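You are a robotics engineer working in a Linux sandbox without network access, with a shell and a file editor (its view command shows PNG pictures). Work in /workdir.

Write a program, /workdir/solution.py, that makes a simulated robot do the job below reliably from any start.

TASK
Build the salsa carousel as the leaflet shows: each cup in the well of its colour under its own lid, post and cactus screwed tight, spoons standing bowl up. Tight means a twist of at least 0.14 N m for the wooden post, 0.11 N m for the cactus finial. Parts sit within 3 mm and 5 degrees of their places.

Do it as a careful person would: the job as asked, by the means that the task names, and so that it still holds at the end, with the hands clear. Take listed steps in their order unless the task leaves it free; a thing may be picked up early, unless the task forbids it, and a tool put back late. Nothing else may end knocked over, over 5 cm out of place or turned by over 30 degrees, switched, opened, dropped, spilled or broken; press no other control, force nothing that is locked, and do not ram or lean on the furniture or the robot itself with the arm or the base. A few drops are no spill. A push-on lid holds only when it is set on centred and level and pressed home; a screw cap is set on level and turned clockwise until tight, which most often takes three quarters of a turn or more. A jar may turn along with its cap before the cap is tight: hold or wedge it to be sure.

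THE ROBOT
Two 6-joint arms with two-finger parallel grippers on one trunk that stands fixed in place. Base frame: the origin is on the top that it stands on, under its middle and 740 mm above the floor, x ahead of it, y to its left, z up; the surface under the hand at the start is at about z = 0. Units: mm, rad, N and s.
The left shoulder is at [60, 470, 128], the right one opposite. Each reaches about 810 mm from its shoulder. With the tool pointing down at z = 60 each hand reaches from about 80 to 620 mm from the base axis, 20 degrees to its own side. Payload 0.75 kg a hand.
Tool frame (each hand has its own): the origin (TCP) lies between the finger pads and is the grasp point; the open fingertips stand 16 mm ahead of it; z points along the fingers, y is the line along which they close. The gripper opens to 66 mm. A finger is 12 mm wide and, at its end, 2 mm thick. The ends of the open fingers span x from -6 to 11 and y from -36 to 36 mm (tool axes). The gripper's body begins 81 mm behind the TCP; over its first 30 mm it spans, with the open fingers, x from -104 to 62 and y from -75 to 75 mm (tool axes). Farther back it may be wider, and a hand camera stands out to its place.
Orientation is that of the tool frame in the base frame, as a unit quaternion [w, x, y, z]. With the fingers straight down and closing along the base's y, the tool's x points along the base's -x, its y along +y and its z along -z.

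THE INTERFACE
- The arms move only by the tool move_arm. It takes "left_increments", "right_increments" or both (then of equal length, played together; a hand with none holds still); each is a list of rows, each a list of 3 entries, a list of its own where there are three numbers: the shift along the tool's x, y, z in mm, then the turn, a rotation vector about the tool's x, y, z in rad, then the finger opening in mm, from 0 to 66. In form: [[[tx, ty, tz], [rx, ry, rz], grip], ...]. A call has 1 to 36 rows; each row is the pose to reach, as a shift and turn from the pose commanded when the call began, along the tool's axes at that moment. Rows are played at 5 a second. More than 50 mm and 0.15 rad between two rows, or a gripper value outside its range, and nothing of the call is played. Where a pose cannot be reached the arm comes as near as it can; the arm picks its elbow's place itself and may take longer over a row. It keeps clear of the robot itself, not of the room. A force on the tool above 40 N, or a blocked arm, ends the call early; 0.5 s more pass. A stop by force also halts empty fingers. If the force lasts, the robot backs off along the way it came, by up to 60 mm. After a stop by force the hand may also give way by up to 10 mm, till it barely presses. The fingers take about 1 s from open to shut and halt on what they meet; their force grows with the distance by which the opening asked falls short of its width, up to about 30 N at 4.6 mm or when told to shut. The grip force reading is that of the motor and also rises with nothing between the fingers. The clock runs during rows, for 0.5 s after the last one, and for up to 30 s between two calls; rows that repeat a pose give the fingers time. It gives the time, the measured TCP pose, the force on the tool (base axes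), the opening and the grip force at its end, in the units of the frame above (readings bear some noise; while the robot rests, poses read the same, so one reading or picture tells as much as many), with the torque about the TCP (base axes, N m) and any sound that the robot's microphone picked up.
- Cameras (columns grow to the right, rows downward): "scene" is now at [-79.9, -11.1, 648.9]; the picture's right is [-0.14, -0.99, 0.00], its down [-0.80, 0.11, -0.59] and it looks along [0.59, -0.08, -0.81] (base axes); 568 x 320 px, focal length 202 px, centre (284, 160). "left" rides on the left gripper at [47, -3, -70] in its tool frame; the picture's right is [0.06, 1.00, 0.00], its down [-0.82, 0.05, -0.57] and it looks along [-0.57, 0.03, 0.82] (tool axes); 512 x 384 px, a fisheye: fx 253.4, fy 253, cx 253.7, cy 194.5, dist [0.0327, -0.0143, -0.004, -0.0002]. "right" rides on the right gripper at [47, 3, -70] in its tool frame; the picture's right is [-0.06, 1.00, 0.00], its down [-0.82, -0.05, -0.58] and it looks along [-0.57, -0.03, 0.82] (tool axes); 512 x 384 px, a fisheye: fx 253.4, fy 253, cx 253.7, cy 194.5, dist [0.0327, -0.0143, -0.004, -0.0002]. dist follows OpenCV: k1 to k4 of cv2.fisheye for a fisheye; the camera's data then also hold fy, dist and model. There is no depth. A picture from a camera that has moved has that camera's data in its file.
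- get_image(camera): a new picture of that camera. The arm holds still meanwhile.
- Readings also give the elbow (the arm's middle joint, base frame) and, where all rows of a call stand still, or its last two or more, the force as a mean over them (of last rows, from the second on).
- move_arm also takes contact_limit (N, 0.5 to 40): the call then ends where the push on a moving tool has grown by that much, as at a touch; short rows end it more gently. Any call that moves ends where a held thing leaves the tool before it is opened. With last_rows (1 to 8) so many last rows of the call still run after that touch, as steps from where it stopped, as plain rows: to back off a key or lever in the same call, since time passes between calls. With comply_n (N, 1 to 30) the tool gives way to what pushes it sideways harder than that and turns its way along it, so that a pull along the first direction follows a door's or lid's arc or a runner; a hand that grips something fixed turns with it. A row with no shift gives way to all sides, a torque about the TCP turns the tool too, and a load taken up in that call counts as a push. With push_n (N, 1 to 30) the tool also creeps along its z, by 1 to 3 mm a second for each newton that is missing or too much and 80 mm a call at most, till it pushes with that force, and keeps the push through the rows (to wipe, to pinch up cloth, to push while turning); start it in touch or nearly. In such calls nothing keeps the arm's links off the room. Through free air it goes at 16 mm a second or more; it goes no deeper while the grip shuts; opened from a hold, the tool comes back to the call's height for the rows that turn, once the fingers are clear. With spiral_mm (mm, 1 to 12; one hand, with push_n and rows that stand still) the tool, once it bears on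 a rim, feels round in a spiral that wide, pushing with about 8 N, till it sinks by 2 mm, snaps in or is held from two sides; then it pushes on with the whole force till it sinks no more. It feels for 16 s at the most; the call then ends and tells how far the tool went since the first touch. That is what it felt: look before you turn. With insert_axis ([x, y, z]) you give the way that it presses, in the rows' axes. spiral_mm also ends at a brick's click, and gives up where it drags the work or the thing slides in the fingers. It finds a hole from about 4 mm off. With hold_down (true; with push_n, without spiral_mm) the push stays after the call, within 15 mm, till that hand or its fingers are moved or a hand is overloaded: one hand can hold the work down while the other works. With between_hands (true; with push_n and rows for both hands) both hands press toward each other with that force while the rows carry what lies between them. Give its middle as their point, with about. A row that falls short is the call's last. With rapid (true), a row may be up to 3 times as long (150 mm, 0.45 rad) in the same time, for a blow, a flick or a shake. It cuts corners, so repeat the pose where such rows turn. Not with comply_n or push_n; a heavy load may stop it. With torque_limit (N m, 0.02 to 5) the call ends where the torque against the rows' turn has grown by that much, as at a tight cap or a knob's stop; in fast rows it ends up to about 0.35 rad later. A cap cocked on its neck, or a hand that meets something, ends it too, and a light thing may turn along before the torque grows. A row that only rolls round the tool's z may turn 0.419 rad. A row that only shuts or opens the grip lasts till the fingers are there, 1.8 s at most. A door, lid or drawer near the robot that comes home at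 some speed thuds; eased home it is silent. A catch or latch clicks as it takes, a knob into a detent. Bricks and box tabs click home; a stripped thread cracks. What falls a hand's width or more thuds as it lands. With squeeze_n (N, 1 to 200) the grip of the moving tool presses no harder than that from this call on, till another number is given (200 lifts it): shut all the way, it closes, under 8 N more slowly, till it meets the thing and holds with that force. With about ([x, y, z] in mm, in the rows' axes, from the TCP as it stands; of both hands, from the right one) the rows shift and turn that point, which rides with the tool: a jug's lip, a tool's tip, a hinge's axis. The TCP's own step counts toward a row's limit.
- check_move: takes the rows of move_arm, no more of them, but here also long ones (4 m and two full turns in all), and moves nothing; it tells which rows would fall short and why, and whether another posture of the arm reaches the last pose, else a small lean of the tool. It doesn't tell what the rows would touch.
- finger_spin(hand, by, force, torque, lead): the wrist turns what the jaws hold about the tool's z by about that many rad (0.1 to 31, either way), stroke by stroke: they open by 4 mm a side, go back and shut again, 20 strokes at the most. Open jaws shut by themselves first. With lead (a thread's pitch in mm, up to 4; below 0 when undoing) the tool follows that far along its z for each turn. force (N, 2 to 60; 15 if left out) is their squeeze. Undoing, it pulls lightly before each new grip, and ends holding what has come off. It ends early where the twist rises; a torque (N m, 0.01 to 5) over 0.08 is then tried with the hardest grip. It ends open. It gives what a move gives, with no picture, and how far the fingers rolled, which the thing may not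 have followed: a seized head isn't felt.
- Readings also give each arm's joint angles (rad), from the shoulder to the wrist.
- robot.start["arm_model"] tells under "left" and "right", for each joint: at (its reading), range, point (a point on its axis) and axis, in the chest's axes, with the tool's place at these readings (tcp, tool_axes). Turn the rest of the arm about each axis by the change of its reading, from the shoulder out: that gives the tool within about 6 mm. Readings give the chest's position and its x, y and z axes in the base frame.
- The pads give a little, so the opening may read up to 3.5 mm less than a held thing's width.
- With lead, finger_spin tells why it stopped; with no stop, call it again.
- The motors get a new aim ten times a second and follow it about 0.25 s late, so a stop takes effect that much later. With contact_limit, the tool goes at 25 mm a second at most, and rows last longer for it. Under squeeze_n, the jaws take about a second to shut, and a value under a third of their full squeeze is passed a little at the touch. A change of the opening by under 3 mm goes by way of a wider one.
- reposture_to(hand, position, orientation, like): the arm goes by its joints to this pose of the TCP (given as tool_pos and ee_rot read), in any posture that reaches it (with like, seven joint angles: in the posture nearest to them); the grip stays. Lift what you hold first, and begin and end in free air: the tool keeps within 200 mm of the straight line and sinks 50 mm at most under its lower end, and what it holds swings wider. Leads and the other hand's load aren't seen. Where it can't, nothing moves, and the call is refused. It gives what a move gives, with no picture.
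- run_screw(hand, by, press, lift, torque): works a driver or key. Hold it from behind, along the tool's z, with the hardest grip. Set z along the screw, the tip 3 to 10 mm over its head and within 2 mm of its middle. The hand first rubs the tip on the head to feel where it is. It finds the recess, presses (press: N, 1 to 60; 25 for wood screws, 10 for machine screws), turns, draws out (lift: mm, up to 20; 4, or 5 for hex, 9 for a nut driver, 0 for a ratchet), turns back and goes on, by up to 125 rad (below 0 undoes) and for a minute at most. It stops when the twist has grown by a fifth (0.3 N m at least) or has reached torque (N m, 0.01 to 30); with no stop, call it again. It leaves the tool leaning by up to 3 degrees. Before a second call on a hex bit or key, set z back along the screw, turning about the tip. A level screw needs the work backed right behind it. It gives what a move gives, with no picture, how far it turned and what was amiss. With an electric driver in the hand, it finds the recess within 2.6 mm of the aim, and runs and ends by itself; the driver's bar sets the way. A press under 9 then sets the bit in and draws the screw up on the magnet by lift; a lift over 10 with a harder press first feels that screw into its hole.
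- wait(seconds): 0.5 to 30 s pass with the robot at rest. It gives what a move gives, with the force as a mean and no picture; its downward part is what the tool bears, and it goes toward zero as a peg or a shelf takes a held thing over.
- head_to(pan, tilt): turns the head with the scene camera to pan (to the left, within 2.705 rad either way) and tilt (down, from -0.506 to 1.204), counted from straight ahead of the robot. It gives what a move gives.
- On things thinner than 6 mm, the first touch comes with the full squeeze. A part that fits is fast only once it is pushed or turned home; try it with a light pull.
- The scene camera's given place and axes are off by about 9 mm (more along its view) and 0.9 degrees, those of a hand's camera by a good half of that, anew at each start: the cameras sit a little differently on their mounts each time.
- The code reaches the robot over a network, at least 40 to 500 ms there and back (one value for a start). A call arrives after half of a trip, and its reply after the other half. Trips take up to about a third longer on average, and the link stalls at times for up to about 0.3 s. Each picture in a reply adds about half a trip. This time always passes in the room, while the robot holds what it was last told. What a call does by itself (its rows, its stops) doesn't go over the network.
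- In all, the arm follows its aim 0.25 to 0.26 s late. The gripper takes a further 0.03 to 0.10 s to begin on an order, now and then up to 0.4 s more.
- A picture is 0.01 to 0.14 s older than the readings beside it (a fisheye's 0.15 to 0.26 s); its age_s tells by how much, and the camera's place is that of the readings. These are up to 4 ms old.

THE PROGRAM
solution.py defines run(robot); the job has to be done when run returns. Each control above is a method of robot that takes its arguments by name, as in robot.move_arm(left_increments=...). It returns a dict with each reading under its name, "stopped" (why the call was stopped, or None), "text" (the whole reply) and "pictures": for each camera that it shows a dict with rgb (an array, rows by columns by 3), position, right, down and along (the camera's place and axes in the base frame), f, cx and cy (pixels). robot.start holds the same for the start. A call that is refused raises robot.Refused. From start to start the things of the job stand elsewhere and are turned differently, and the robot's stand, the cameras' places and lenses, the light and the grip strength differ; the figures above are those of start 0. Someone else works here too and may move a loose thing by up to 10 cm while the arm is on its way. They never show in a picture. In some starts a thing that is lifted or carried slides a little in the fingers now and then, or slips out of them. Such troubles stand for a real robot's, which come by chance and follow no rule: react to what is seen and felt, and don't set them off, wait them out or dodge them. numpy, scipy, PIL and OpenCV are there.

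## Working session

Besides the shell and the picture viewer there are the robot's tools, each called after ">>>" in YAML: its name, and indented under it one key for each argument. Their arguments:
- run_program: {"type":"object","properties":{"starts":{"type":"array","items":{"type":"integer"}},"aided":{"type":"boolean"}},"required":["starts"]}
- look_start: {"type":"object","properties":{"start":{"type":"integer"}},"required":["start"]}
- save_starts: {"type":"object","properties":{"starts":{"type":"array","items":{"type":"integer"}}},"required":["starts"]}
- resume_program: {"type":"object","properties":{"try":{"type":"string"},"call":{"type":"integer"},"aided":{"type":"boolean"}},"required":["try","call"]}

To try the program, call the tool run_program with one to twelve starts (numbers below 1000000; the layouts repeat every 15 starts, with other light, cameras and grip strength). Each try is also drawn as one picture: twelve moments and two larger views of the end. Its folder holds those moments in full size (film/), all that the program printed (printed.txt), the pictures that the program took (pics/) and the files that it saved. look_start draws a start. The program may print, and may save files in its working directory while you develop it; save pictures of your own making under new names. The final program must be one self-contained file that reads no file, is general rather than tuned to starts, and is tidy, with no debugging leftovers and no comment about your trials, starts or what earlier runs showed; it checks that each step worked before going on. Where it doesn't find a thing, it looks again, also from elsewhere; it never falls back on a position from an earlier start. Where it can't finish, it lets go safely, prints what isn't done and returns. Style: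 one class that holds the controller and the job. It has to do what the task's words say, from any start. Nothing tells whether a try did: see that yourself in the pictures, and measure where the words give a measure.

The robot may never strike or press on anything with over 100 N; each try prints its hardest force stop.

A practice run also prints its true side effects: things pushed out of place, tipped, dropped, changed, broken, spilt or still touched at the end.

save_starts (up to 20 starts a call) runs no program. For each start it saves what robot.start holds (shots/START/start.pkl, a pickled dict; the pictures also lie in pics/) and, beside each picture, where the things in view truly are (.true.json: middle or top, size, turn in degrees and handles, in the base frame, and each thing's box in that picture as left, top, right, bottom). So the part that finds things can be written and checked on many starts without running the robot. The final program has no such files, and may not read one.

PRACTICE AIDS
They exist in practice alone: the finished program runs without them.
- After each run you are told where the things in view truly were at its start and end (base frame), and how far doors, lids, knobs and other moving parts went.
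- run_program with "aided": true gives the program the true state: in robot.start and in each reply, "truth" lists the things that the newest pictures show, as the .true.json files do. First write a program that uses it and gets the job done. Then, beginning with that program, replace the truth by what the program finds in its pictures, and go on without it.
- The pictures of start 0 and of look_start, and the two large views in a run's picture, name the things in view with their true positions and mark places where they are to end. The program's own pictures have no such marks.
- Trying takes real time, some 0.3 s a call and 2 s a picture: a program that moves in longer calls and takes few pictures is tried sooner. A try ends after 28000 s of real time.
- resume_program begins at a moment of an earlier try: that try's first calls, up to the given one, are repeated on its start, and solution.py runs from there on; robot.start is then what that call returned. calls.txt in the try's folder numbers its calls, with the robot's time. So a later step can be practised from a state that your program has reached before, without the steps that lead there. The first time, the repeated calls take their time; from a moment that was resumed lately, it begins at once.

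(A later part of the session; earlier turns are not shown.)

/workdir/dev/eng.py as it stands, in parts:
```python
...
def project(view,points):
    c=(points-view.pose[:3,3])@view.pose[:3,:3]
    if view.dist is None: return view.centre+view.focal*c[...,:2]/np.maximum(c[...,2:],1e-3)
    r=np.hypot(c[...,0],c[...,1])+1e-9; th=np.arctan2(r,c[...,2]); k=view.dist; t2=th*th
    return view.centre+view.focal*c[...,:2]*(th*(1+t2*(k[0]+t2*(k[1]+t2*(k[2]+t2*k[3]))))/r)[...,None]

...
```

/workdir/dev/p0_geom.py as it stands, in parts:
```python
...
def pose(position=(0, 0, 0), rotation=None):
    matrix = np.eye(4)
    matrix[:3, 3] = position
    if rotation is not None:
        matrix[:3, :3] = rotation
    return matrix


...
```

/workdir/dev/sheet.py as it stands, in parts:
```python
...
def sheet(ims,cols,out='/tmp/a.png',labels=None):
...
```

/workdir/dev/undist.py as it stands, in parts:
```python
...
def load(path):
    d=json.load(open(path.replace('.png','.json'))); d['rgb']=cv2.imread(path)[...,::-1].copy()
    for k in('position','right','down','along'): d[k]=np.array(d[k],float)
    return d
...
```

```bash
cd /workdir; cat dev/base0.py dev/calib.py dev/sheet.py dev/fing2.py; cat solution.py | tail -80
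```

```text
import numpy as np, pickle, time
from scipy.spatial.transform import Rotation as Rot
def Rq(q): return Rot.from_quat([q[1],q[2],q[3],q[0]]).as_matrix()
DOWN=np.diag([-1.,1,-1])
Rx=lambda a:Rot.from_euler('x',a,degrees=True).as_matrix()
Ry=lambda a:Rot.from_euler('y',a,degrees=True).as_matrix()
Rz=lambda a:Rot.from_euler('z',a,degrees=True).as_matrix()
class C:
    def __init__(s,robot):
        s.r=robot; s.last=robot.start; s.log=[('start',robot.start)]
        s.cmd={h:(np.array(robot.start[h+'_tool_pos'],float),Rq(robot.start[h+'_ee_rot'])) for h in('left','right')}
        s.g={'left':66,'right':66}
    def go(s,h,p,R,g=None,step=40,**kw):
        p0,R0=s.cmd[h]; p=np.array(p,float)
        if g is None: g=s.g[h]
        s.g[h]=g
        d=R0.T@(p-p0); w=Rot.from_matrix(R0.T@R).as_rotvec()
        n=int(max(1,np.ceil(np.linalg.norm(d)/step),np.ceil(np.linalg.norm(w)/.14)))
        rows=[[list(map(float,d*k/n)),list(map(float,w*k/n)),g] for k in range(1,n+1)]
        o=s.r.move_arm(**{h+'_increments':rows},**kw); s.last=o
        s.cmd[h]=(p,R)
        e=np.array(o[h+'_tool_pos'])-p; ew=np.degrees(Rot.from_matrix(Rq(o[h+'_ee_rot'])@R.T).as_rotvec())
        extra=[l for l in o['text'].split('\n') if not l.startswith(('t:','left_','right_','chest','head','left joints','right joints'))]
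        print(h,p.round(0),'err',e.round(1),ew.round(1),o['stopped'],extra)
        s.log.append(('move',h,p,R,o))
        if o['stopped'] or np.linalg.norm(e)>25: s.cmd[h]=(np.array(o[h+'_tool_pos'],float),Rq(o[h+'_ee_rot']))
        return o
    def pic(s,h):
        o=s.r.get_image(camera=h); s.log.append(('pic',h,o['pictures'][h],s.last,o.get('truth'))); return o
    def save(s): pickle.dump(s.log,open('log.pkl','wb'))
    def view(s,h,P,yaw,back,z,tilt=0):
        R=Rz(yaw)@Ry(-tilt)@DOWN
        p=np.array([P[0],P[1],z])-back*Rz(yaw)[:,0]
        s.go(h,p,R); s.pic(h)
from models0 import *
import json
exec(open('p3_kin.py').read())
par.update(zf=7,rs=6,zsh=62.7,rt=4,c0=21.5,c1=21.5,c2=25.7,c3=27.5,c4=27.6,c5=27.9,c6=27,c7=24,b0=21,b1=37,zi=44.7,l1=27.7,lz0=4.2,lz1=7.4,lk=7,lz2=12)
def truth_scene(s,skip=()):
    T={}
    for c in('scene','left','right'): T.update({t['name']:t for t in json.load(open(f'../shots/{s}/pics/000_{c}.true.json'))['things']})
    def at(n): return pose([*T[n]['centre'][:2],0],turn_z(np.radians(T[n]['yaw'])))
    sc={'tt':(TT,at('wooden turntable')),'foot':(foot(par),at('carousel foot')),'collar':(collar(par),at('brass collar')),'ring':(ring(par),at('glide ring'))}
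    for c in('red','green','blue','yellow'): sc[c+'cup']=(cup(par,c),at(c+' salsa cup')); sc[c+'lid']=(lid(par,c),at(c+' cup lid'))
    return {k:v for k,v in sc.items() if k not in skip}
def calibrate(run,s,skip=(),verbose=True):
    L=loadlog(run); st=L[0][1]; vs=views(run); sc=truth_scene(s,skip); out={}
    for h in('left','right'):
        ch=make_chain(st['arm_model'][h],np.array(st['chest position'])); mount=inverse(pose(st[h+'_tool_pos'],Rq(st[h+'_ee_rot'])))@make_view(st['pictures'][h]).pose
        hv=[v for v in vs if v.h==h]; e=NO_ERROR.copy()
        for v in hv: v.tool=v.pose0@inverse(mount); v.qq=solve_joints(ch,v.tool,v.q[JOINTS])
        use=[v for v in hv if v.w>64]
        for rnd,(reaches,sig) in enumerate((((25,20,12,8,5,3),(10,4)),((8,5,3),(3,1)),((4,3,2),(1,.4)))):
            bundle(use,lambda p:list(sc.values()),{},[],reaches,sig)
            for it in range(4):
                H=np.diag(1/ERROR_SIGMA**2); g=-e/ERROR_SIGMA**2; H[DRIFT,DRIFT]*=1e6; R=[]
                for v in use:
                    J=camera_jacobian(ch,mount,v.qq,e); r=twist_between(camera_pose(ch,mount,v.qq,e),v.pose); w=1/((v.sd*3)**2+DRIFT_SIGMA**2)
                    if it: w=w/(1+(r*r*w).sum()/10)
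                    H+=J.T@(J*w[:,None]); g+=J.T@(w*r); R.append(r)
                e=e+np.linalg.solve(H,g)
            for v in hv:
                v.fitpose=v.pose; v.pose=camera_pose(ch,mount,v.qq,e); v.prior=v.pose@inverse(v.pose0)@v.tool; v.mount0=mount; v.mount=twisted(mount,e[MOUNT])
        S=np.sqrt(np.diag(np.linalg.inv(H)))
        if verbose:
            print(h,'median resid',np.median(np.abs(R),0)*[1,1,1,57,57,57],'max',np.max(np.abs(R),0)*[1,1,1,57,57,57]); print(' off',np.degrees(e[OFFSETS]),'sag',np.degrees(e[SAG]),'base',e[BASE]*[1,1,1,57,57,57],'links',e[LINKS],'wrist',e[WRIST]*[1,1,1,57,57,57]); print(' mount',e[MOUNT]*[1,1,1,57,57,57],S[MOUNT]*[1,1,1,57,57,57])
    return vs
if __name__=='__main__':
    pickle.dump(calibrate('005',1),open('/tmp/v005.pkl','wb'))
    pickle.dump(calibrate('004',0,['ring']),open('/tmp/v004.pkl','wb'))
import cv2,numpy as np,sys,glob
def sheet(ims,cols,out='/tmp/a.png',labels=None):
    ims=[np.ascontiguousarray(i) for i in ims]
    h=max(i.shape[0] for i in ims); w=max(i.shape[1] for i in ims)
    rows=(len(ims)+cols-1)//cols
    W=np.zeros((rows*h,cols*w,3),np.uint8)
    for k,i in enumerate(ims):
        y,x=(k//cols)*h,(k%cols)*w
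        W[y:y+i.shape[0],x:x+i.shape[1]]=i
        if labels is not None: cv2.putText(W,str(labels[k]),(x+3,y+14),0,.5,(255,0,255),1)
    cv2.imwrite(out,W[...,::-1])
if __name__=='__main__':
    run=glob.glob(f'/workdir/runs/{sys.argv[1]}*')[0]; fs=sorted(glob.glob(run+'/pics/*.png'))
    a,b,cols,sc=int(sys.argv[2]),int(sys.argv[3]),int(sys.argv[4]),float(sys.argv[5])
    sheet([cv2.resize(cv2.imread(f)[...,::-1],None,fx=sc,fy=sc,interpolation=cv2.INTER_AREA if sc<1 else cv2.INTER_CUBIC) for f in fs[a:b]],cols,labels=[f'{a+i}:'+f.split('/')[-1][:-4] for i,f in enumerate(fs[a:b])])
from dv import *
import copy
v5=pickle.load(open('/tmp/v005.pkl','rb')); v4=pickle.load(open('/tmp/v004.pkl','rb'))
cams=[]
def loc(v):
    u=copy.copy(v); u.blind=np.zeros_like(v.blind); return u
for vs in (v5[10:16],v5[17:23],[v4[i] for i in(0,12,17,22)],[v4[i] for i in(29,33,34,38)]):
    cams.append(dict(m0=vs[0].mount,m=vs[0].mount.copy(),vs=[loc(v) for v in vs],sig=np.r_[.7,.7,3,.003,.003,.01]))
for s in range(2,15):
    st=pickle.load(open(f'../shots/{s}/start.pkl','rb'))
    for h in('left','right'):
        v=make_view(st['pictures'][h]); v.w=st[h+'_gripper_width']; m=inverse(pose(st[h+'_tool_pos'],Rq(st[h+'_ee_rot'])))@v.pose
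        cams.append(dict(m0=m,m=m.copy(),vs=[v],sig=np.r_[3.5,3.5,3.5,.008,.008,.008]))
p=np.array([9,11.,0,11,1.5,-12.5,18.4,24.6,-3.5,0.])
def lines(p):
    xa,za,xb,zb,ya,xc,xd,yd,xm,gap=p
    A,B,A2,C,D,M=map(np.array,([xa,gap,za],[xb,gap,zb],[xa,ya,za],[xc,gap,-55],[xd,yd,-38],[xm,gap,-5]))
    return [(A2,D,.03,.7,16),(M,C,.03,.9,20),(B,M,.1,.9,6),(A,B,.15,.85,5)]
def pts(p,w):
    P=[];T=[];inside=[]
    for side in(-1,1):
        f=lambda a:(a+[0,w/2,0])*[1,side,1]
        for a,b,s0,s1,n in lines(p):
            s=np.linspace(s0,s1,n)[:,None]; P.append(f(a+s*(b-a))); T.append(np.tile(unit(f(b)-f(a)),(n,1))); inside.append(np.tile(f(np.array([5,3,-12.])),(n,1)))
    return np.vstack(P),np.vstack(T),np.vstack(inside)
for it,reach in enumerate((25,25,18,12,8,5,3,3,2,2)):
    nf=len(p); H=np.zeros((nf+6*len(cams),)*2); g=np.zeros(len(H)); H[range(nf),range(nf)]=1/9 if it>2 else 1e4; 
    res=[]
    for ic,c in enumerate(cams):
        ix=np.r_[np.arange(nf),nf+6*ic+np.arange(6)]
        for v in c['vs']:
            v.pose=c['m']; P,T,I=pts(p,v.w); uv=project(v,P); tg=unit(project(v,P+.05*T)-uv); n=np.stack([tg[:,1],-tg[:,0]],1); n*=np.sign(((uv-project(v,I))*n).sum(1))[:,None]
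            off,stg=seek(v,uv,n,np.tile([1.,0,0],(len(n),1)),reach); uv,J=jacobian(v,P,n,c['m'][:3,3])
            Jp=np.stack([(J[:,:3]*(pts(p+.01*e,v.w)[0]-P)).sum(1)/.01 for e in np.eye(nf)],1); J=np.hstack([Jp,-J]); sc=reach/3
            w=np.clip(stg/5-1,0,1)/(1+(off/sc)**2)/(1.5*sc)**2*(v.w>5)
            H[np.ix_(ix,ix)]+=J.T@(J*w[:,None]); g[ix]+=J.T@(w*off); res.append(np.median(abs(off)))
            v.uv=uv
        ix=ix[nf:]; H[ix,ix]+=1/c['sig']**2; g[ix]-=twist_between(c['m0'],c['m'])/c['sig']**2
    x=np.linalg.solve(H,g); p=p+x[:nf]
    for ic,c in enumerate(cams): c['m']=twisted(c['m'],x[nf+6*ic:][:6])
    print(reach,np.median(res).round(2),p)
print(np.sqrt(np.diag(np.linalg.inv(H)))[:nf+12])
D=np.array([twist_between(c['m0'],c['m'])*[1,1,1,57,57,57] for c in cams]); print(D[:4],D[4:].mean(0),D[4:].std(0)); print(np.round(res,2))
ims=[]
for v in (cams[1]['vs'][0],cams[0]['vs'][3],cams[7]['vs'][0],cams[12]['vs'][0]):
    im=cv2.resize(v.rgb.astype(np.uint8),None,fx=2,fy=2)
    for u in v.uv: cv2.circle(im,(int(u[0]*32+8),int(u[1]*32+8)),24,(255,0,255),-1,cv2.LINE_AA,4)
    ims.append(im[200:])
sheet(ims,2)
import numpy as np, pickle, time
from scipy.spatial.transform import Rotation as Rot
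def Rq(q): return Rot.from_quat([q[1],q[2],q[3],q[0]]).as_matrix()
DOWN=np.diag([-1.,1,-1])
Rx=lambda a:Rot.from_euler('x',a,degrees=True).as_matrix()
Ry=lambda a:Rot.from_euler('y',a,degrees=True).as_matrix()
Rz=lambda a:Rot.from_euler('z',a,degrees=True).as_matrix()
class C:
    def __init__(s,robot):
        s.r=robot; s.last=robot.start; s.log=[('start',robot.start)]
        s.cmd={h:(np.array(robot.start[h+'_tool_pos'],float),Rq(robot.start[h+'_ee_rot'])) for h in('left','right')}
        s.g={'left':66,'right':66}
    def go(s,h,p,R,g=None,step=40,**kw):
        p0,R0=s.cmd[h]; p=np.array(p,float)
        if g is None: g=s.g[h]
        s.g[h]=g
        d=R0.T@(p-p0); w=Rot.from_matrix(R0.T@R).as_rotvec()
        n=int(max(1,np.ceil(np.linalg.norm(d)/step),np.ceil(np.linalg.norm(w)/.14)))
        rows=[[list(map(float,d*k/n)),list(map(float,w*k/n)),g] for k in range(1,n+1)]
        o=s.r.move_arm(**{h+'_increments':rows},**kw); s.last=o
        s.cmd[h]=(p,R)
        e=np.array(o[h+'_tool_pos'])-p; ew=np.degrees(Rot.from_matrix(Rq(o[h+'_ee_rot'])@R.T).as_rotvec())
        extra=[l for l in o['text'].split('\n') if not l.startswith(('t:','left_','right_','chest','head','left joints','right joints'))]
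        print(h,p.round(0),'err',e.round(1),ew.round(1),o['stopped'],extra)
        s.log.append(('move',h,p,R,o))
        if o['stopped'] or np.linalg.norm(e)>25: s.cmd[h]=(np.array(o[h+'_tool_pos'],float),Rq(o[h+'_ee_rot']))
        return o
    def pic(s,h):
        o=s.r.get_image(camera=h); s.log.append(('pic',h,o['pictures'][h],s.last,o.get('truth'))); return o
    def save(s): pickle.dump(s.log,open('log.pkl','wb'))
    def view(s,h,P,yaw,back,z,tilt=0):
        R=Rz(yaw)@Ry(-tilt)@DOWN
        p=np.array([P[0],P[1],z])-back*Rz(yaw)[:,0]
        s.go(h,p,R); s.pic(h)
def hold(c,h,g=None,n=3):
    if g is not None: c.g[h]=g
    o=c.r.move_arm(**{h+'_increments':[[[0,0,0],[0,0,0],c.g[h]]]*n}); c.last=o; c.log.append(('hold',h,*c.cmd[h],o)); return o
def run(robot):
    c=C(robot)
    rng=np.random.default_rng(0)
    c.go('right',[300,-300,250],DOWN)
    for h,P in(('left',(284,300)),('right',(272,-280))):
        for yaw in (-120,-60,0,60,110):
            c.go(h,[*P,150],Rz(yaw if h=='left' else -yaw)@DOWN); hold(c,h); c.pic(h)
        c.go(h,[*P,150],DOWN)
    for h,P in(('left',(250,560,130)),('right',(450,-520,130))):
        c.go(h,P,DOWN)
        for g in (66,52,38,24,10,0,66):
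            hold(c,h,g,6); c.pic(h)
    h='left'
    for yaw,back,z,tilt in [(0,0,140,0),(0,30,100,0),(0,55,60,25),(0,55,140,0),(70,45,100,0),(70,55,60,25),(70,55,150,0)]:
        c.view(h,(210,490),yaw,back,z,tilt); hold(c,h); c.pic(h)
    c.go('left',[400,440,200],DOWN)
    for yaw,back,z,tilt in [(0,0,180,0),(0,40,140,0),(0,55,110,25),(0,55,180,0)]:
        R=Rz(yaw)@Ry(-tilt)@DOWN; c.go(h,np.array([480,440,z])-back*Rz(yaw)[:,0],R); hold(c,h); c.pic(h)
    c.go('left',[300,300,250],DOWN)
    for h,P,yaw in(('left',(280,150,180),-55),('right',(280,-100,200),55)):
        R=Rz(yaw)@DOWN; p=np.array(P,float); c.go(h,p,R); hold(c,h); hold(c,h,n=10)
        for k in range(40):
            p=p+rng.normal(size=3)*rng.choice([1,3,8])+(np.array(P)-p)*.1; c.go(h,p,R); hold(c,h,n=1)
        c.go(h,[300,300*(1 if h=='left' else -1),250],DOWN)
    c.save()
```

View /workdir/start0/pics/000_scene.png

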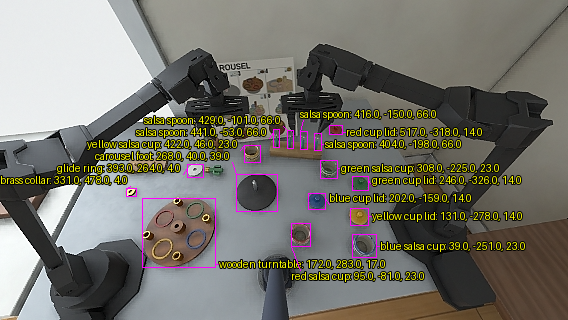

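>>> look_start:
  start: 5

```text
t: 0.0
left_tool_pos: [343.7, 78.9, 225.3]
left_ee_rot: [-0.005, 0.002, 1.0, 0.007]
left_force: [-0.2, 0.3, 0.0]
left_wrist_torque: [0.02, 0.01, -0.01]
left_gripper_width: 65.9
left_grasp_force: 0.1
left_joint angles: [0.942, 0.483, 0.0, 0.888, 0.0, 1.785, 0.937]
left_elbow: [171.5, 313.0, 370.0]
right_tool_pos: [376.7, -312.1, 227.0]
right_ee_rot: [-0.006, -0.001, 1.0, -0.003]
right_force: [0.5, 0.0, 0.9]
right_wrist_torque: [-0.02, 0.02, 0.01]
right_gripper_width: 65.8
right_grasp_force: 0.1
right_joint angles: [0.463, -0.009, 0.0, 1.587, 0.0, 1.58, 0.459]
right_elbow: [111.4, -445.3, 428.3]
chest position: [-0.2, -0.0, 128.0]
chest axes: [[1.0, 0.0, 0.0], [0.0, 1.0, 0.0], [0.0, 0.0, 1.0]]
head pan, tilt: [0.026, 1.155]
pictures: runs/006_start5/pics/000_scene.png, runs/006_start5/pics/000_right.png, runs/006_start5/pics/000_left.png
```

```bash
cd /workdir; ls /tmp/*.pkl; ls pics shots/0/pics; cat shots/0/pics/000_scene.true.json | head -c 3000; cat runs/005_start1/calls.txt | head -5; tail -30 runs/005_start1/printed.txt | cut -c1-300
```

```text
/tmp/k004.pkl
/tmp/p004.pkl
/tmp/v004.pkl
/tmp/v005.pkl
pics:

shots/0/pics:
000_left.json
000_left.png
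000_left.true.json
000_right.json
000_right.png
000_right.true.json
000_scene.json
000_scene.png
000_scene.true.json
{"time_s": 0.0, "things": [{"name": "carousel foot", "centre": [268.0, 40.0, 39.0], "size": [140.0, 140.0, 77.0], "yaw": 97.0, "tilt": 0, "foot_top_z": [0.0, 77.0], "box": [236, 174, 277, 211]}, {"name": "glide ring", "centre": [393.0, 264.0, 4.0], "size": [54.0, 54.0, 8.0], "yaw": -158.0, "tilt": 0, "foot_top_z": [0.0, 8.0], "box": [187, 164, 203, 177]}, {"name": "brass collar", "centre": [331.0, 478.0, 4.0], "size": [28.0, 28.0, 8.0], "yaw": -169.0, "tilt": 0, "foot_top_z": [0.0, 8.0], "box": [126, 188, 136, 196]}, {"name": "wooden turntable", "centre": [172.0, 283.0, 17.0], "size": [210.0, 210.0, 34.0], "yaw": 99.0, "tilt": 0, "foot_top_z": [0.0, 34.0], "box": [142, 198, 215, 267]}, {"name": "red salsa cup", "centre": [95.0, -81.0, 23.0], "size": [56.0, 55.0, 46.0], "yaw": 25.0, "tilt": 0, "foot_top_z": [0.0, 46.0], "box": [291, 223, 310, 246]}, {"name": "red cup lid", "centre": [517.0, -318.0, 14.0], "size": [56.0, 56.0, 28.0], "yaw": -129.0, "tilt": 0, "foot_top_z": [0.0, 28.0], "box": [329, 125, 342, 134]}, {"name": "yellow salsa cup", "centre": [422.0, 46.0, 23.0], "size": [56.0, 55.0, 46.0], "yaw": 105.0, "tilt": 0, "foot_top_z": [0.0, 46.0], "box": [244, 145, 260, 162]}, {"name": "yellow cup lid", "centre": [131.0, -278.0, 14.0], "size": [56.0, 56.0, 28.0], "yaw": -2.0, "tilt": 0, "foot_top_z": [0.0, 28.0], "box": [350, 208, 368, 225]}, {"name": "blue salsa cup", "centre": [39.0, -251.0, 23.0], "size": [56.0, 55.0, 46.0], "yaw": 28.0, "tilt": 0, "foot_top_z": [0.0, 46.0], "box": [352, 234, 376, 257]}, {"name": "blue cup lid", "centre": [202.0, -159.0, 14.0], "size": [56.0, 56.0, 28.0], "yaw": 60.0, "tilt": 0, "foot_top_z": [0.0, 28.0], "box": [308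, 193, 325, 209]}, {"name": "green salsa cup", "centre": [308.0, -225.0, 23.0], "size": [56.0, 55.0, 46.0], "yaw": -127.0, "tilt": 0, "foot_top_z": [0.0, 46.0], "box": [320, 160, 337, 178]}, {"name": "green cup lid", "centre": [246.0, -326.0, 14.0], "size": [56.0, 56.0, 28.0], "yaw": -134.0, "tilt": 0, "foot_top_z": [0.0, 28.0], "box": [352, 176, 368, 190]}, {"name": "salsa spoon", "centre": [441.0, -53.0, 66.0], "size": [23.0, 11.0, 117.0], "yaw": -104.0, "tilt": 0, "foot_top_z": [8.0, 125.0], "box": [273, 129, 279, 147]}, {"name": "salsa spoon", "centre": [429.0, -101.0, 66.0], "size": [23.0, 11.0, 117.0], "yaw": -104.0, "tilt": 0, "foot_top_z": [8.0, 125.0], "box": [287, 130, 293, 148]}, {"name": "salsa spoon", "centre": [416.0, -150.0, 66.0], "size": [23.0, 11.0, 117.0], "yaw": -104.0, "tilt": 0, "foot_top_z": [8.0, 125.0], "box": [300, 131, 307, 149]}, {"name": "salsa spoon", "centre": [404.0, -198.0, 66.0], "size": [23.0, 11.0, 117.0], "yaw": -104.0, "tilt": 0, "foot_top_z": [8.0, 125.0], "box": [314, 133, 321, 150]}]}1 1.5 s move_arm
2 5.2 s move_arm
3 6.6 s move_arm
4 6.8 s get_image
5 9.3 s move_arm
right [ 284. -115.  204.] err [ 1.3  1.9 -3.3] [-0.4  0.  -0.1] None []
right [ 286. -114.  202.] err [-0.2  0.9 -1.6] [-0.4  0.  -0.1] None []
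right [ 284. -108.  203.] err [ 0.5 -2.3 -0.5] [-0.  -0.2  0. ] None []
right [ 283. -109.  202.] err [ 1.5 -0.8  2.1] [-0.  -0.2 -0.1] None []
right [ 282. -109.  206.] err [ 1.1 -1.9 -2.6] [-0.3 -0.  -0.1] None []
right [ 278. -110.  204.] err [ 2.5  0.  -2.6] [-0.4  0.  -0.1] None []
right [ 273. -114.  191.] err [ 2.9  1.1 -4.2] [-0.6  0.2 -0.1] None []
right [ 280. -106.  188.] err [-1.1 -2.6  0.8] [-0.2 -0.2 -0.1] None []
right [ 276. -107.  193.] err [ 1.  -1.7 -3.5] [-0.4  0.  -0.1] None []
right [277. -99. 192.] err [-0.2 -1.9  0.5] [ 0.  -0.3  0. ] None []
right [275. -95. 193.] err [ 0.7 -2.3  1. ] [ 0.  -0.3 -0.1] None []
right [ 271. -102.  218.] err [ 1.6  0.2 -9.7] [-1.1  0.4 -0.1] None []
right [ 266. -104.  218.] err [ 2.3  1.5 -4.3] [-0.6  0.2 -0.1] None []
right [264. -93. 224.] err [-0.2 -2.   1. ] [ 0.  -0.3  0. ] None []
right [264. -96. 220.] err [-0.7  1.5 -0.1] [-0.3 -0.   0. ] None []
right [261. -93. 223.] err [ 0.5 -1.8 -2.3] [-0.3 -0.  -0.1] None []
right [ 253. -108.  213.] err [ 1.5  1.4 -3.1] [-0.7  0.  -0.1] None []
right [ 231. -116.  222.] err [ 1.2  3.2 -3.1] [-0.2 -0.1  0. ] None []
right [ 239. -116.  225.] err [-2.2  0.  -3.5] [-0.5 -0.1 -0.1] None []
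right [ 243. -116.  230.] err [-2.9 -0.5  0.5] [ 0.  -0.3  0. ] None []
right [ 237. -113.  227.] err [-0.  -0.9  4.4] [ 0.3 -0.4  0. ] None []
right [ 250. -119.  230.] err [-1.7 -0.9  1. ] [ 0.2 -0.3 -0.2] None []
right [ 248. -115.  221.] err [ 1.5 -1.1  5.2] [ 0.5 -0.5 -0.1] None []
right [ 258. -116.  217.] err [-2.4 -1.4  3.3] [ 0.2 -0.3 -0.1] None []
right [ 260. -114.  216.] err [-3.  -2.   0.3] [-0.2 -0.1  0. ] None []
right [ 261. -113.  213.] err [-3.2 -2.1  2. ] [-0.2 -0.2  0. ] None []
right [ 285. -104.  206.] err [-2.  -2.7  1.3] [ 0.  -0.3 -0.2] None []
right [ 281. -106.  205.] err [ 1.8 -0.4  0. ] [-0.3 -0.  -0.1] None []
right [ 275. -116.  216.] err [ 2.9  2.2 -3.9] [-0.3 -0.  -0.1] None []
right [ 300. -300.  250.] err [ 1.8  2.7 -1.3] [0.2 0.1 0.2] None []
```

```bash
cd /workdir; python3 - <<'E'
import sys; sys.path.insert(0,'dev')
from sheet import *
ims=[cv2.resize(cv2.imread(f'shots/{s}/pics/000_scene.png')[...,::-1],None,fx=1.15,fy=1.15,interpolation=cv2.INTER_CUBIC) for s in range(15)]
sheet(ims,3,labels=list(range(15)))
E
```

```text
(no output)
```

View /tmp/a.png

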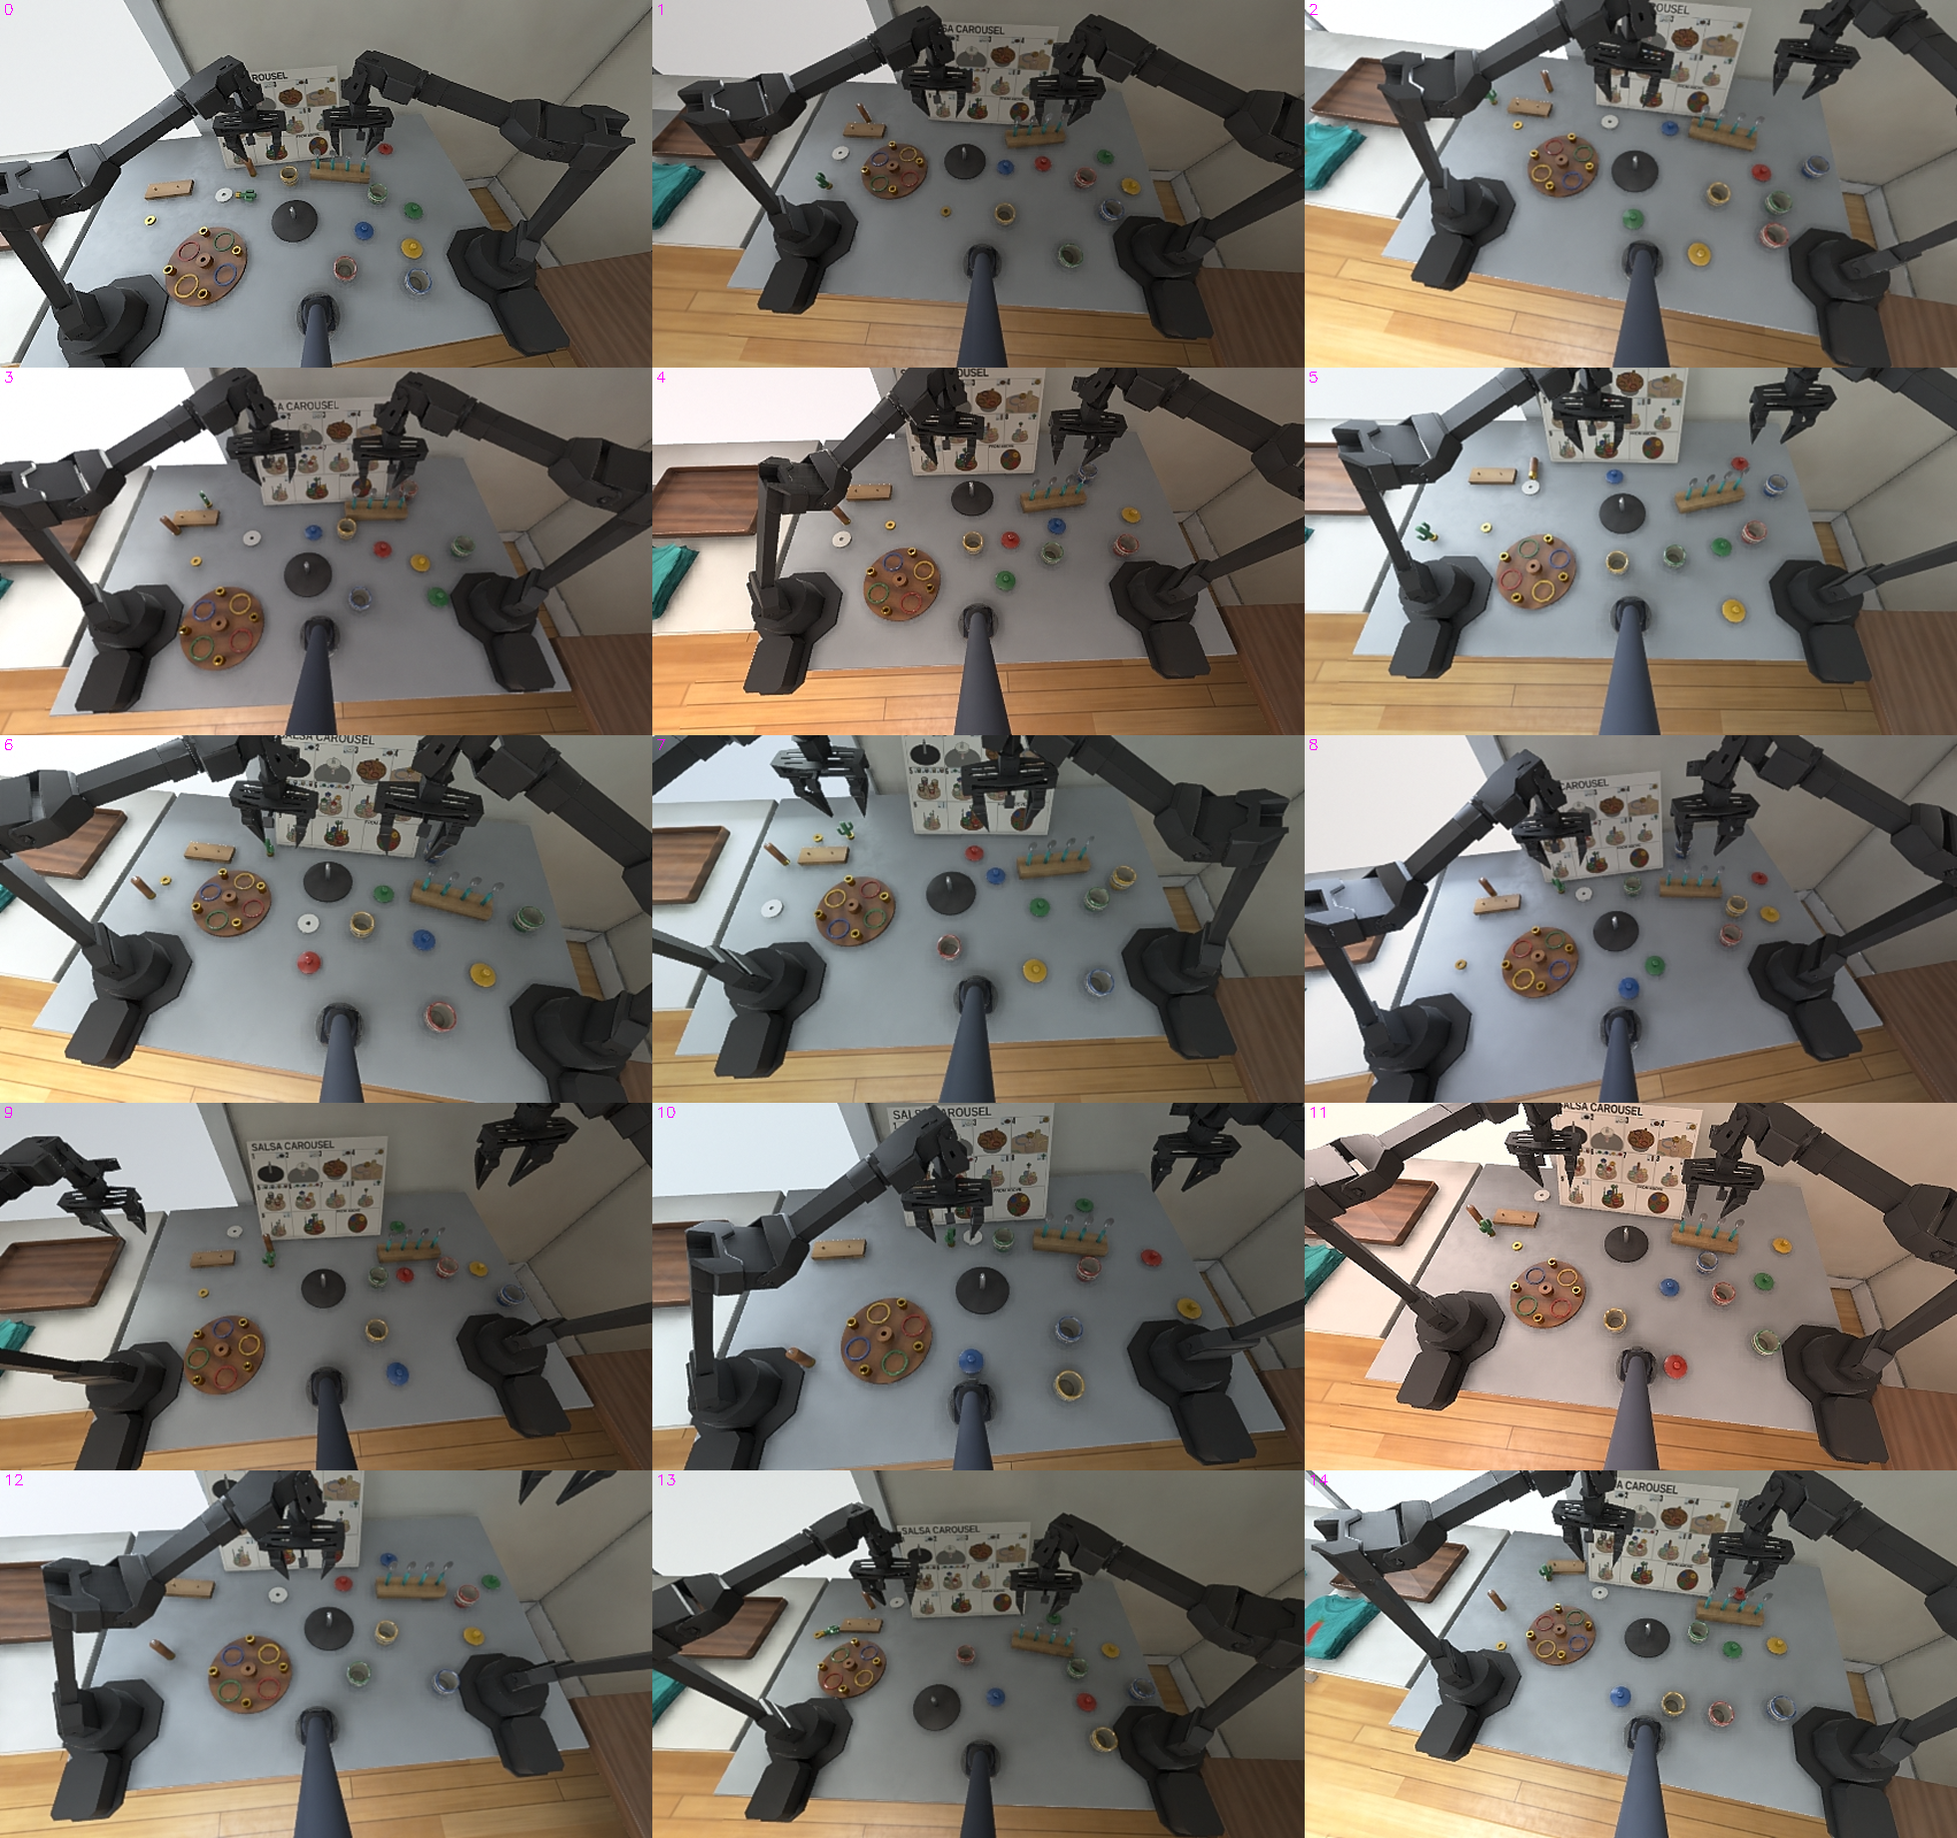

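```bash
cd /workdir/dev; python3 - <<'E'
from dv import *
v5=pickle.load(open('/tmp/v005.pkl','rb'))
ims=[]
for i in (25,27,29,33,35,37,38,39,40):
    v=v5[i]; P=(210,490,30) if i<38 else (480,440,45)
    u=project(v,np.array(P,float)); x=int(np.clip(u[0]-110,0,292)); y=int(np.clip(u[1]-110,0,164))
    ims.append(cv2.resize(v.rgb[y:y+220,x:x+220].astype(np.uint8),None,fx=2.8,fy=2.8,interpolation=cv2.INTER_CUBIC))
sheet(ims,3,labels=(25,27,29,33,35,37,38,39,40))
E
```

```text
(no output)
```

View /tmp/a.png

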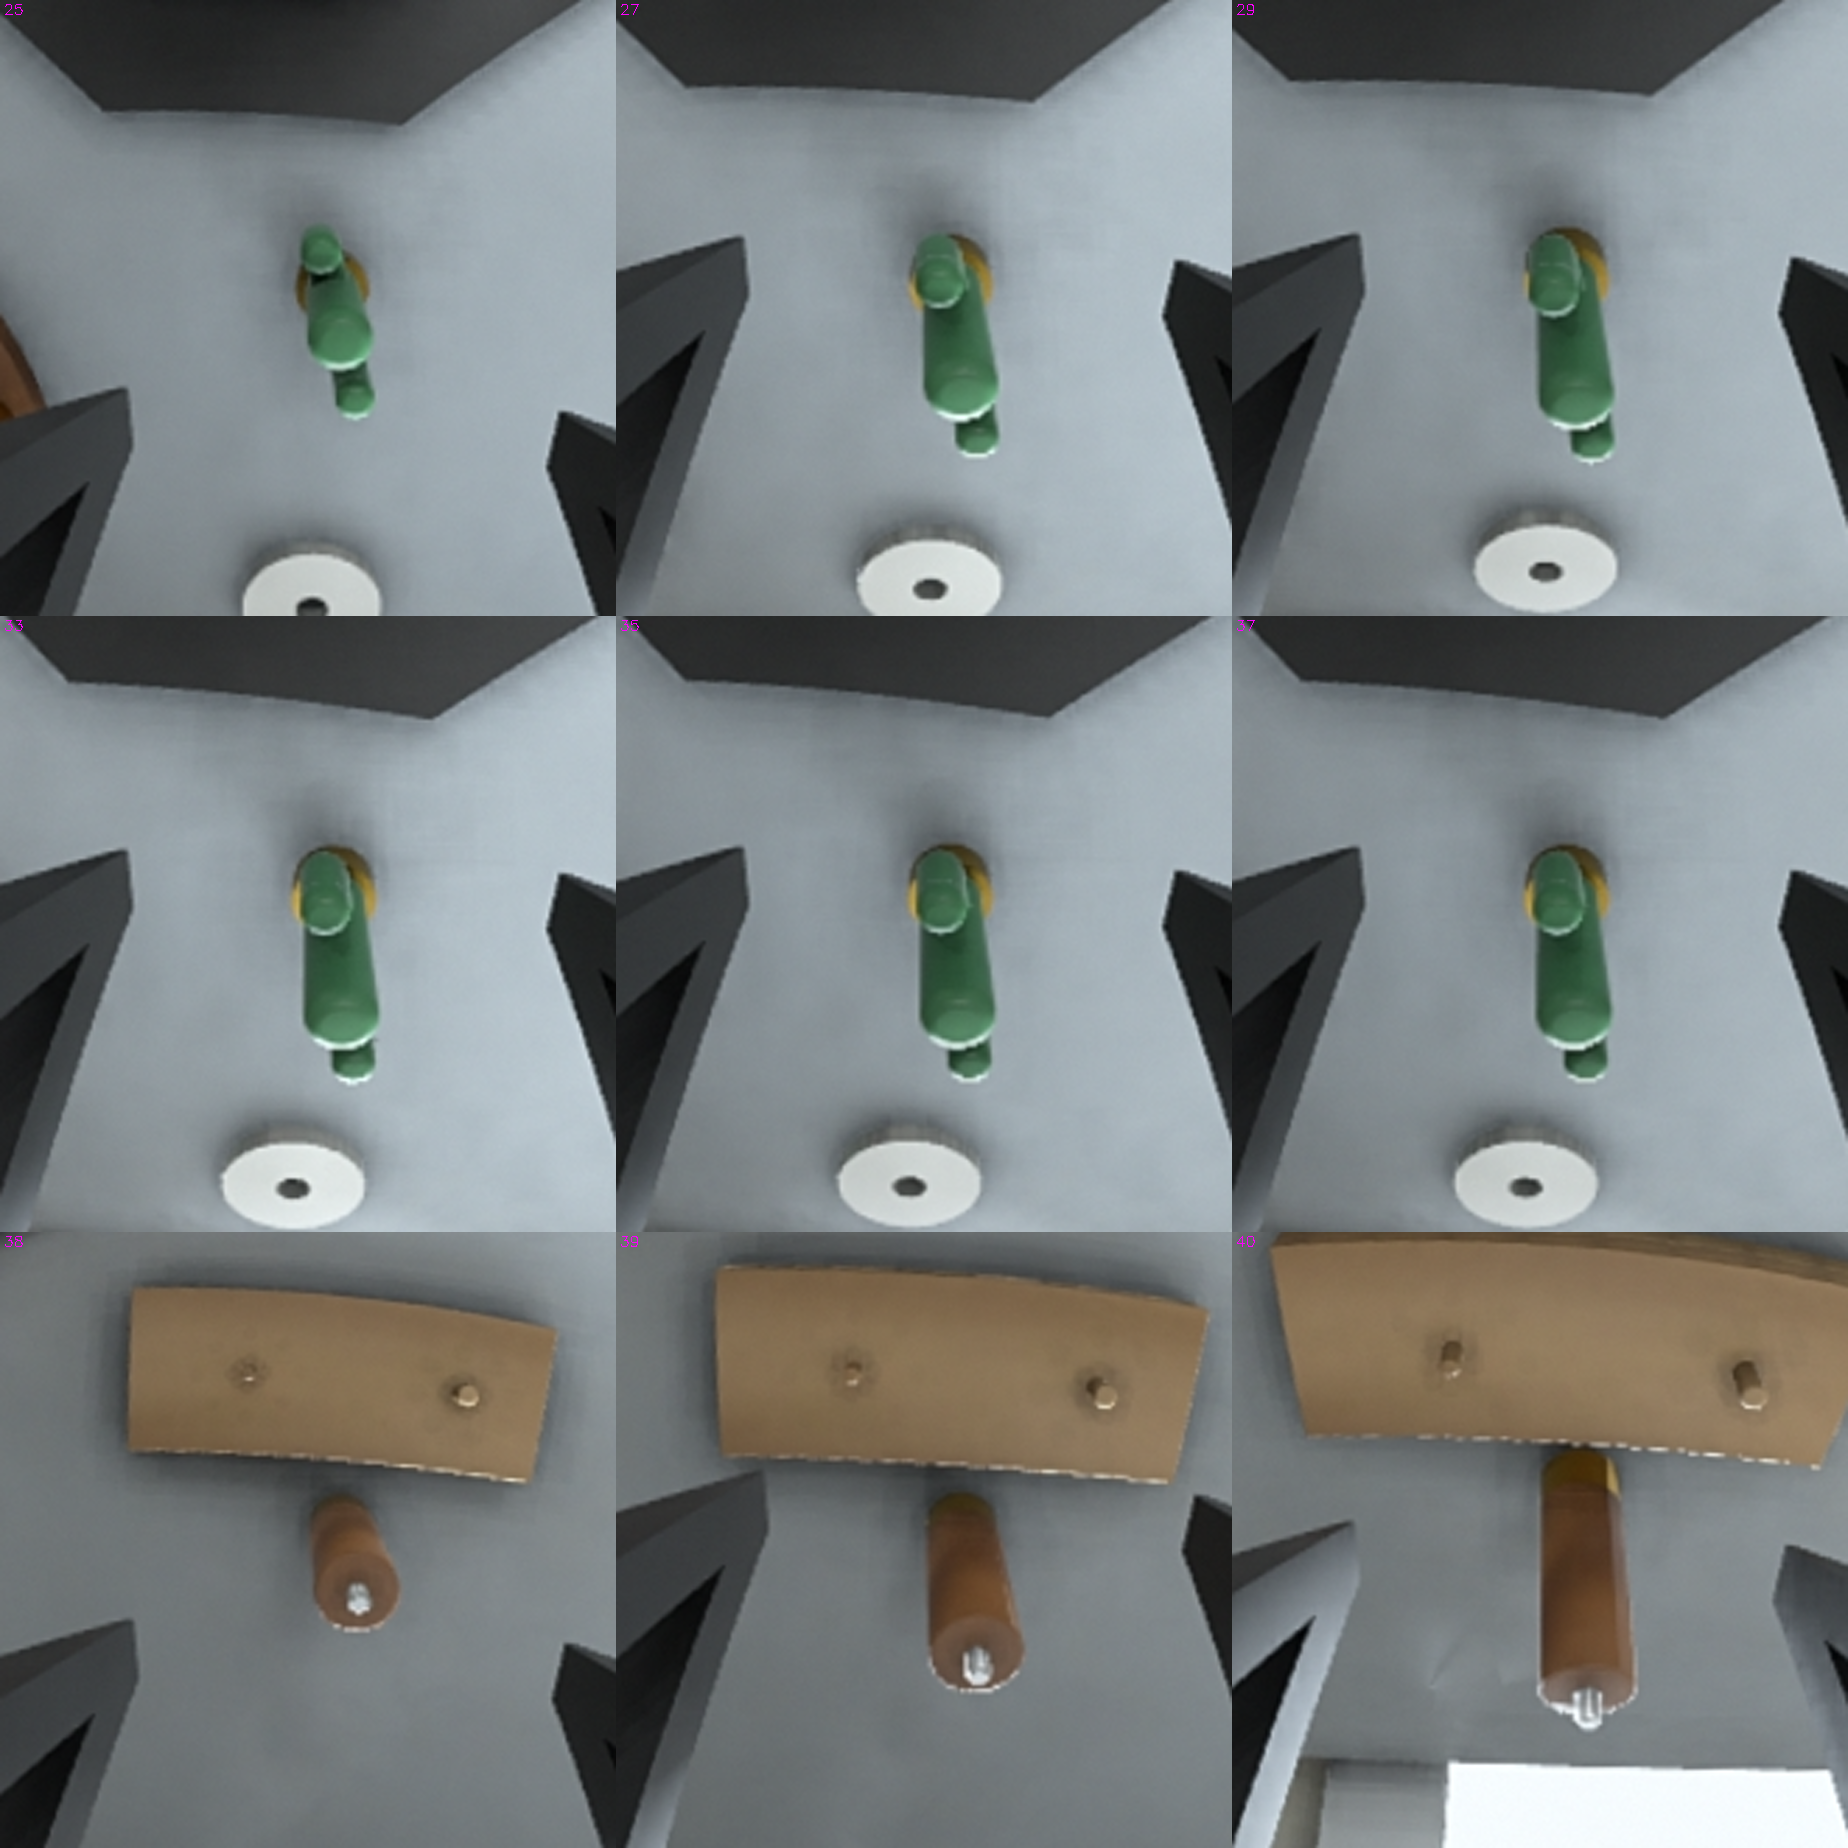

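```bash
cd /workdir/dev; python3 - <<'E'
from dv import *
v4=pickle.load(open('/tmp/v004.pkl','rb'))
for i,v in enumerate(v4):
    print(i,v.h,v.pose[:3,3].round(0) , end=' | ')
sheet([cv2.resize(v.rgb.astype(np.uint8),None,fx=.55,fy=.55,interpolation=cv2.INTER_AREA) for v in v4 if v.h!='scene'],7,labels=[i for i,v in enumerate(v4) if v.h!='scene'])
E
```

```text
0 left [148. 324. 278.] | 1 left [148. 324. 198.] | 2 left [126. 358. 146.] | 3 left [106. 286. 196.] | 4 left [141. 230. 195.] | 5 left [204. 343. 195.] | 6 left [238. 292. 192.] | 7 left [195. 327. 195.] | 8 left [148. 325. 196.] | 9 left [171. 284. 147.] | 10 left [186. 259. 228.] | 11 left [246.  87. 235.] | 12 left [246.  85. 192.] | 13 left [227. 119. 144.] | 14 left [208. 152.  96.] | 15 left [203.  44. 198.] | 16 left [302. 104. 193.] | 17 left [355. 289. 231.] | 18 left [338. 299. 173.] | 19 left [328. 305. 118.] | 20 left [287. 328.  87.] | 21 left [306. 316. 237.] | 22 left [287. 474. 212.] | 23 left [286. 475. 139.] | 24 left [277. 476. 114.] | 25 left [228. 474.  82.] | 26 left [383. 476. 213.] | 27 left [425. 197. 225.] | 28 left [395. 214. 152.] | 29 right [  82. -123.  205.] | 30 right [  81. -130.  147.] | 31 right [  81. -167.  112.] | 32 right [  84. -194.   84.] | 33 right [  82. -178.  213.] | 34 right [ 169. -190.  188.] | 35 right [ 165. -194.  128.] | 36 right [ 139. -244.   80.] | 37 right [ 145. -231.  223.] | 38 right [ 327. -145.  236.] | 39 right [ 319. -143.  182.] | 40 right [ 296. -141.  135.] | 41 right [ 317. -145.  235.] | 42 right [ 376. -232.  227.] | 
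```

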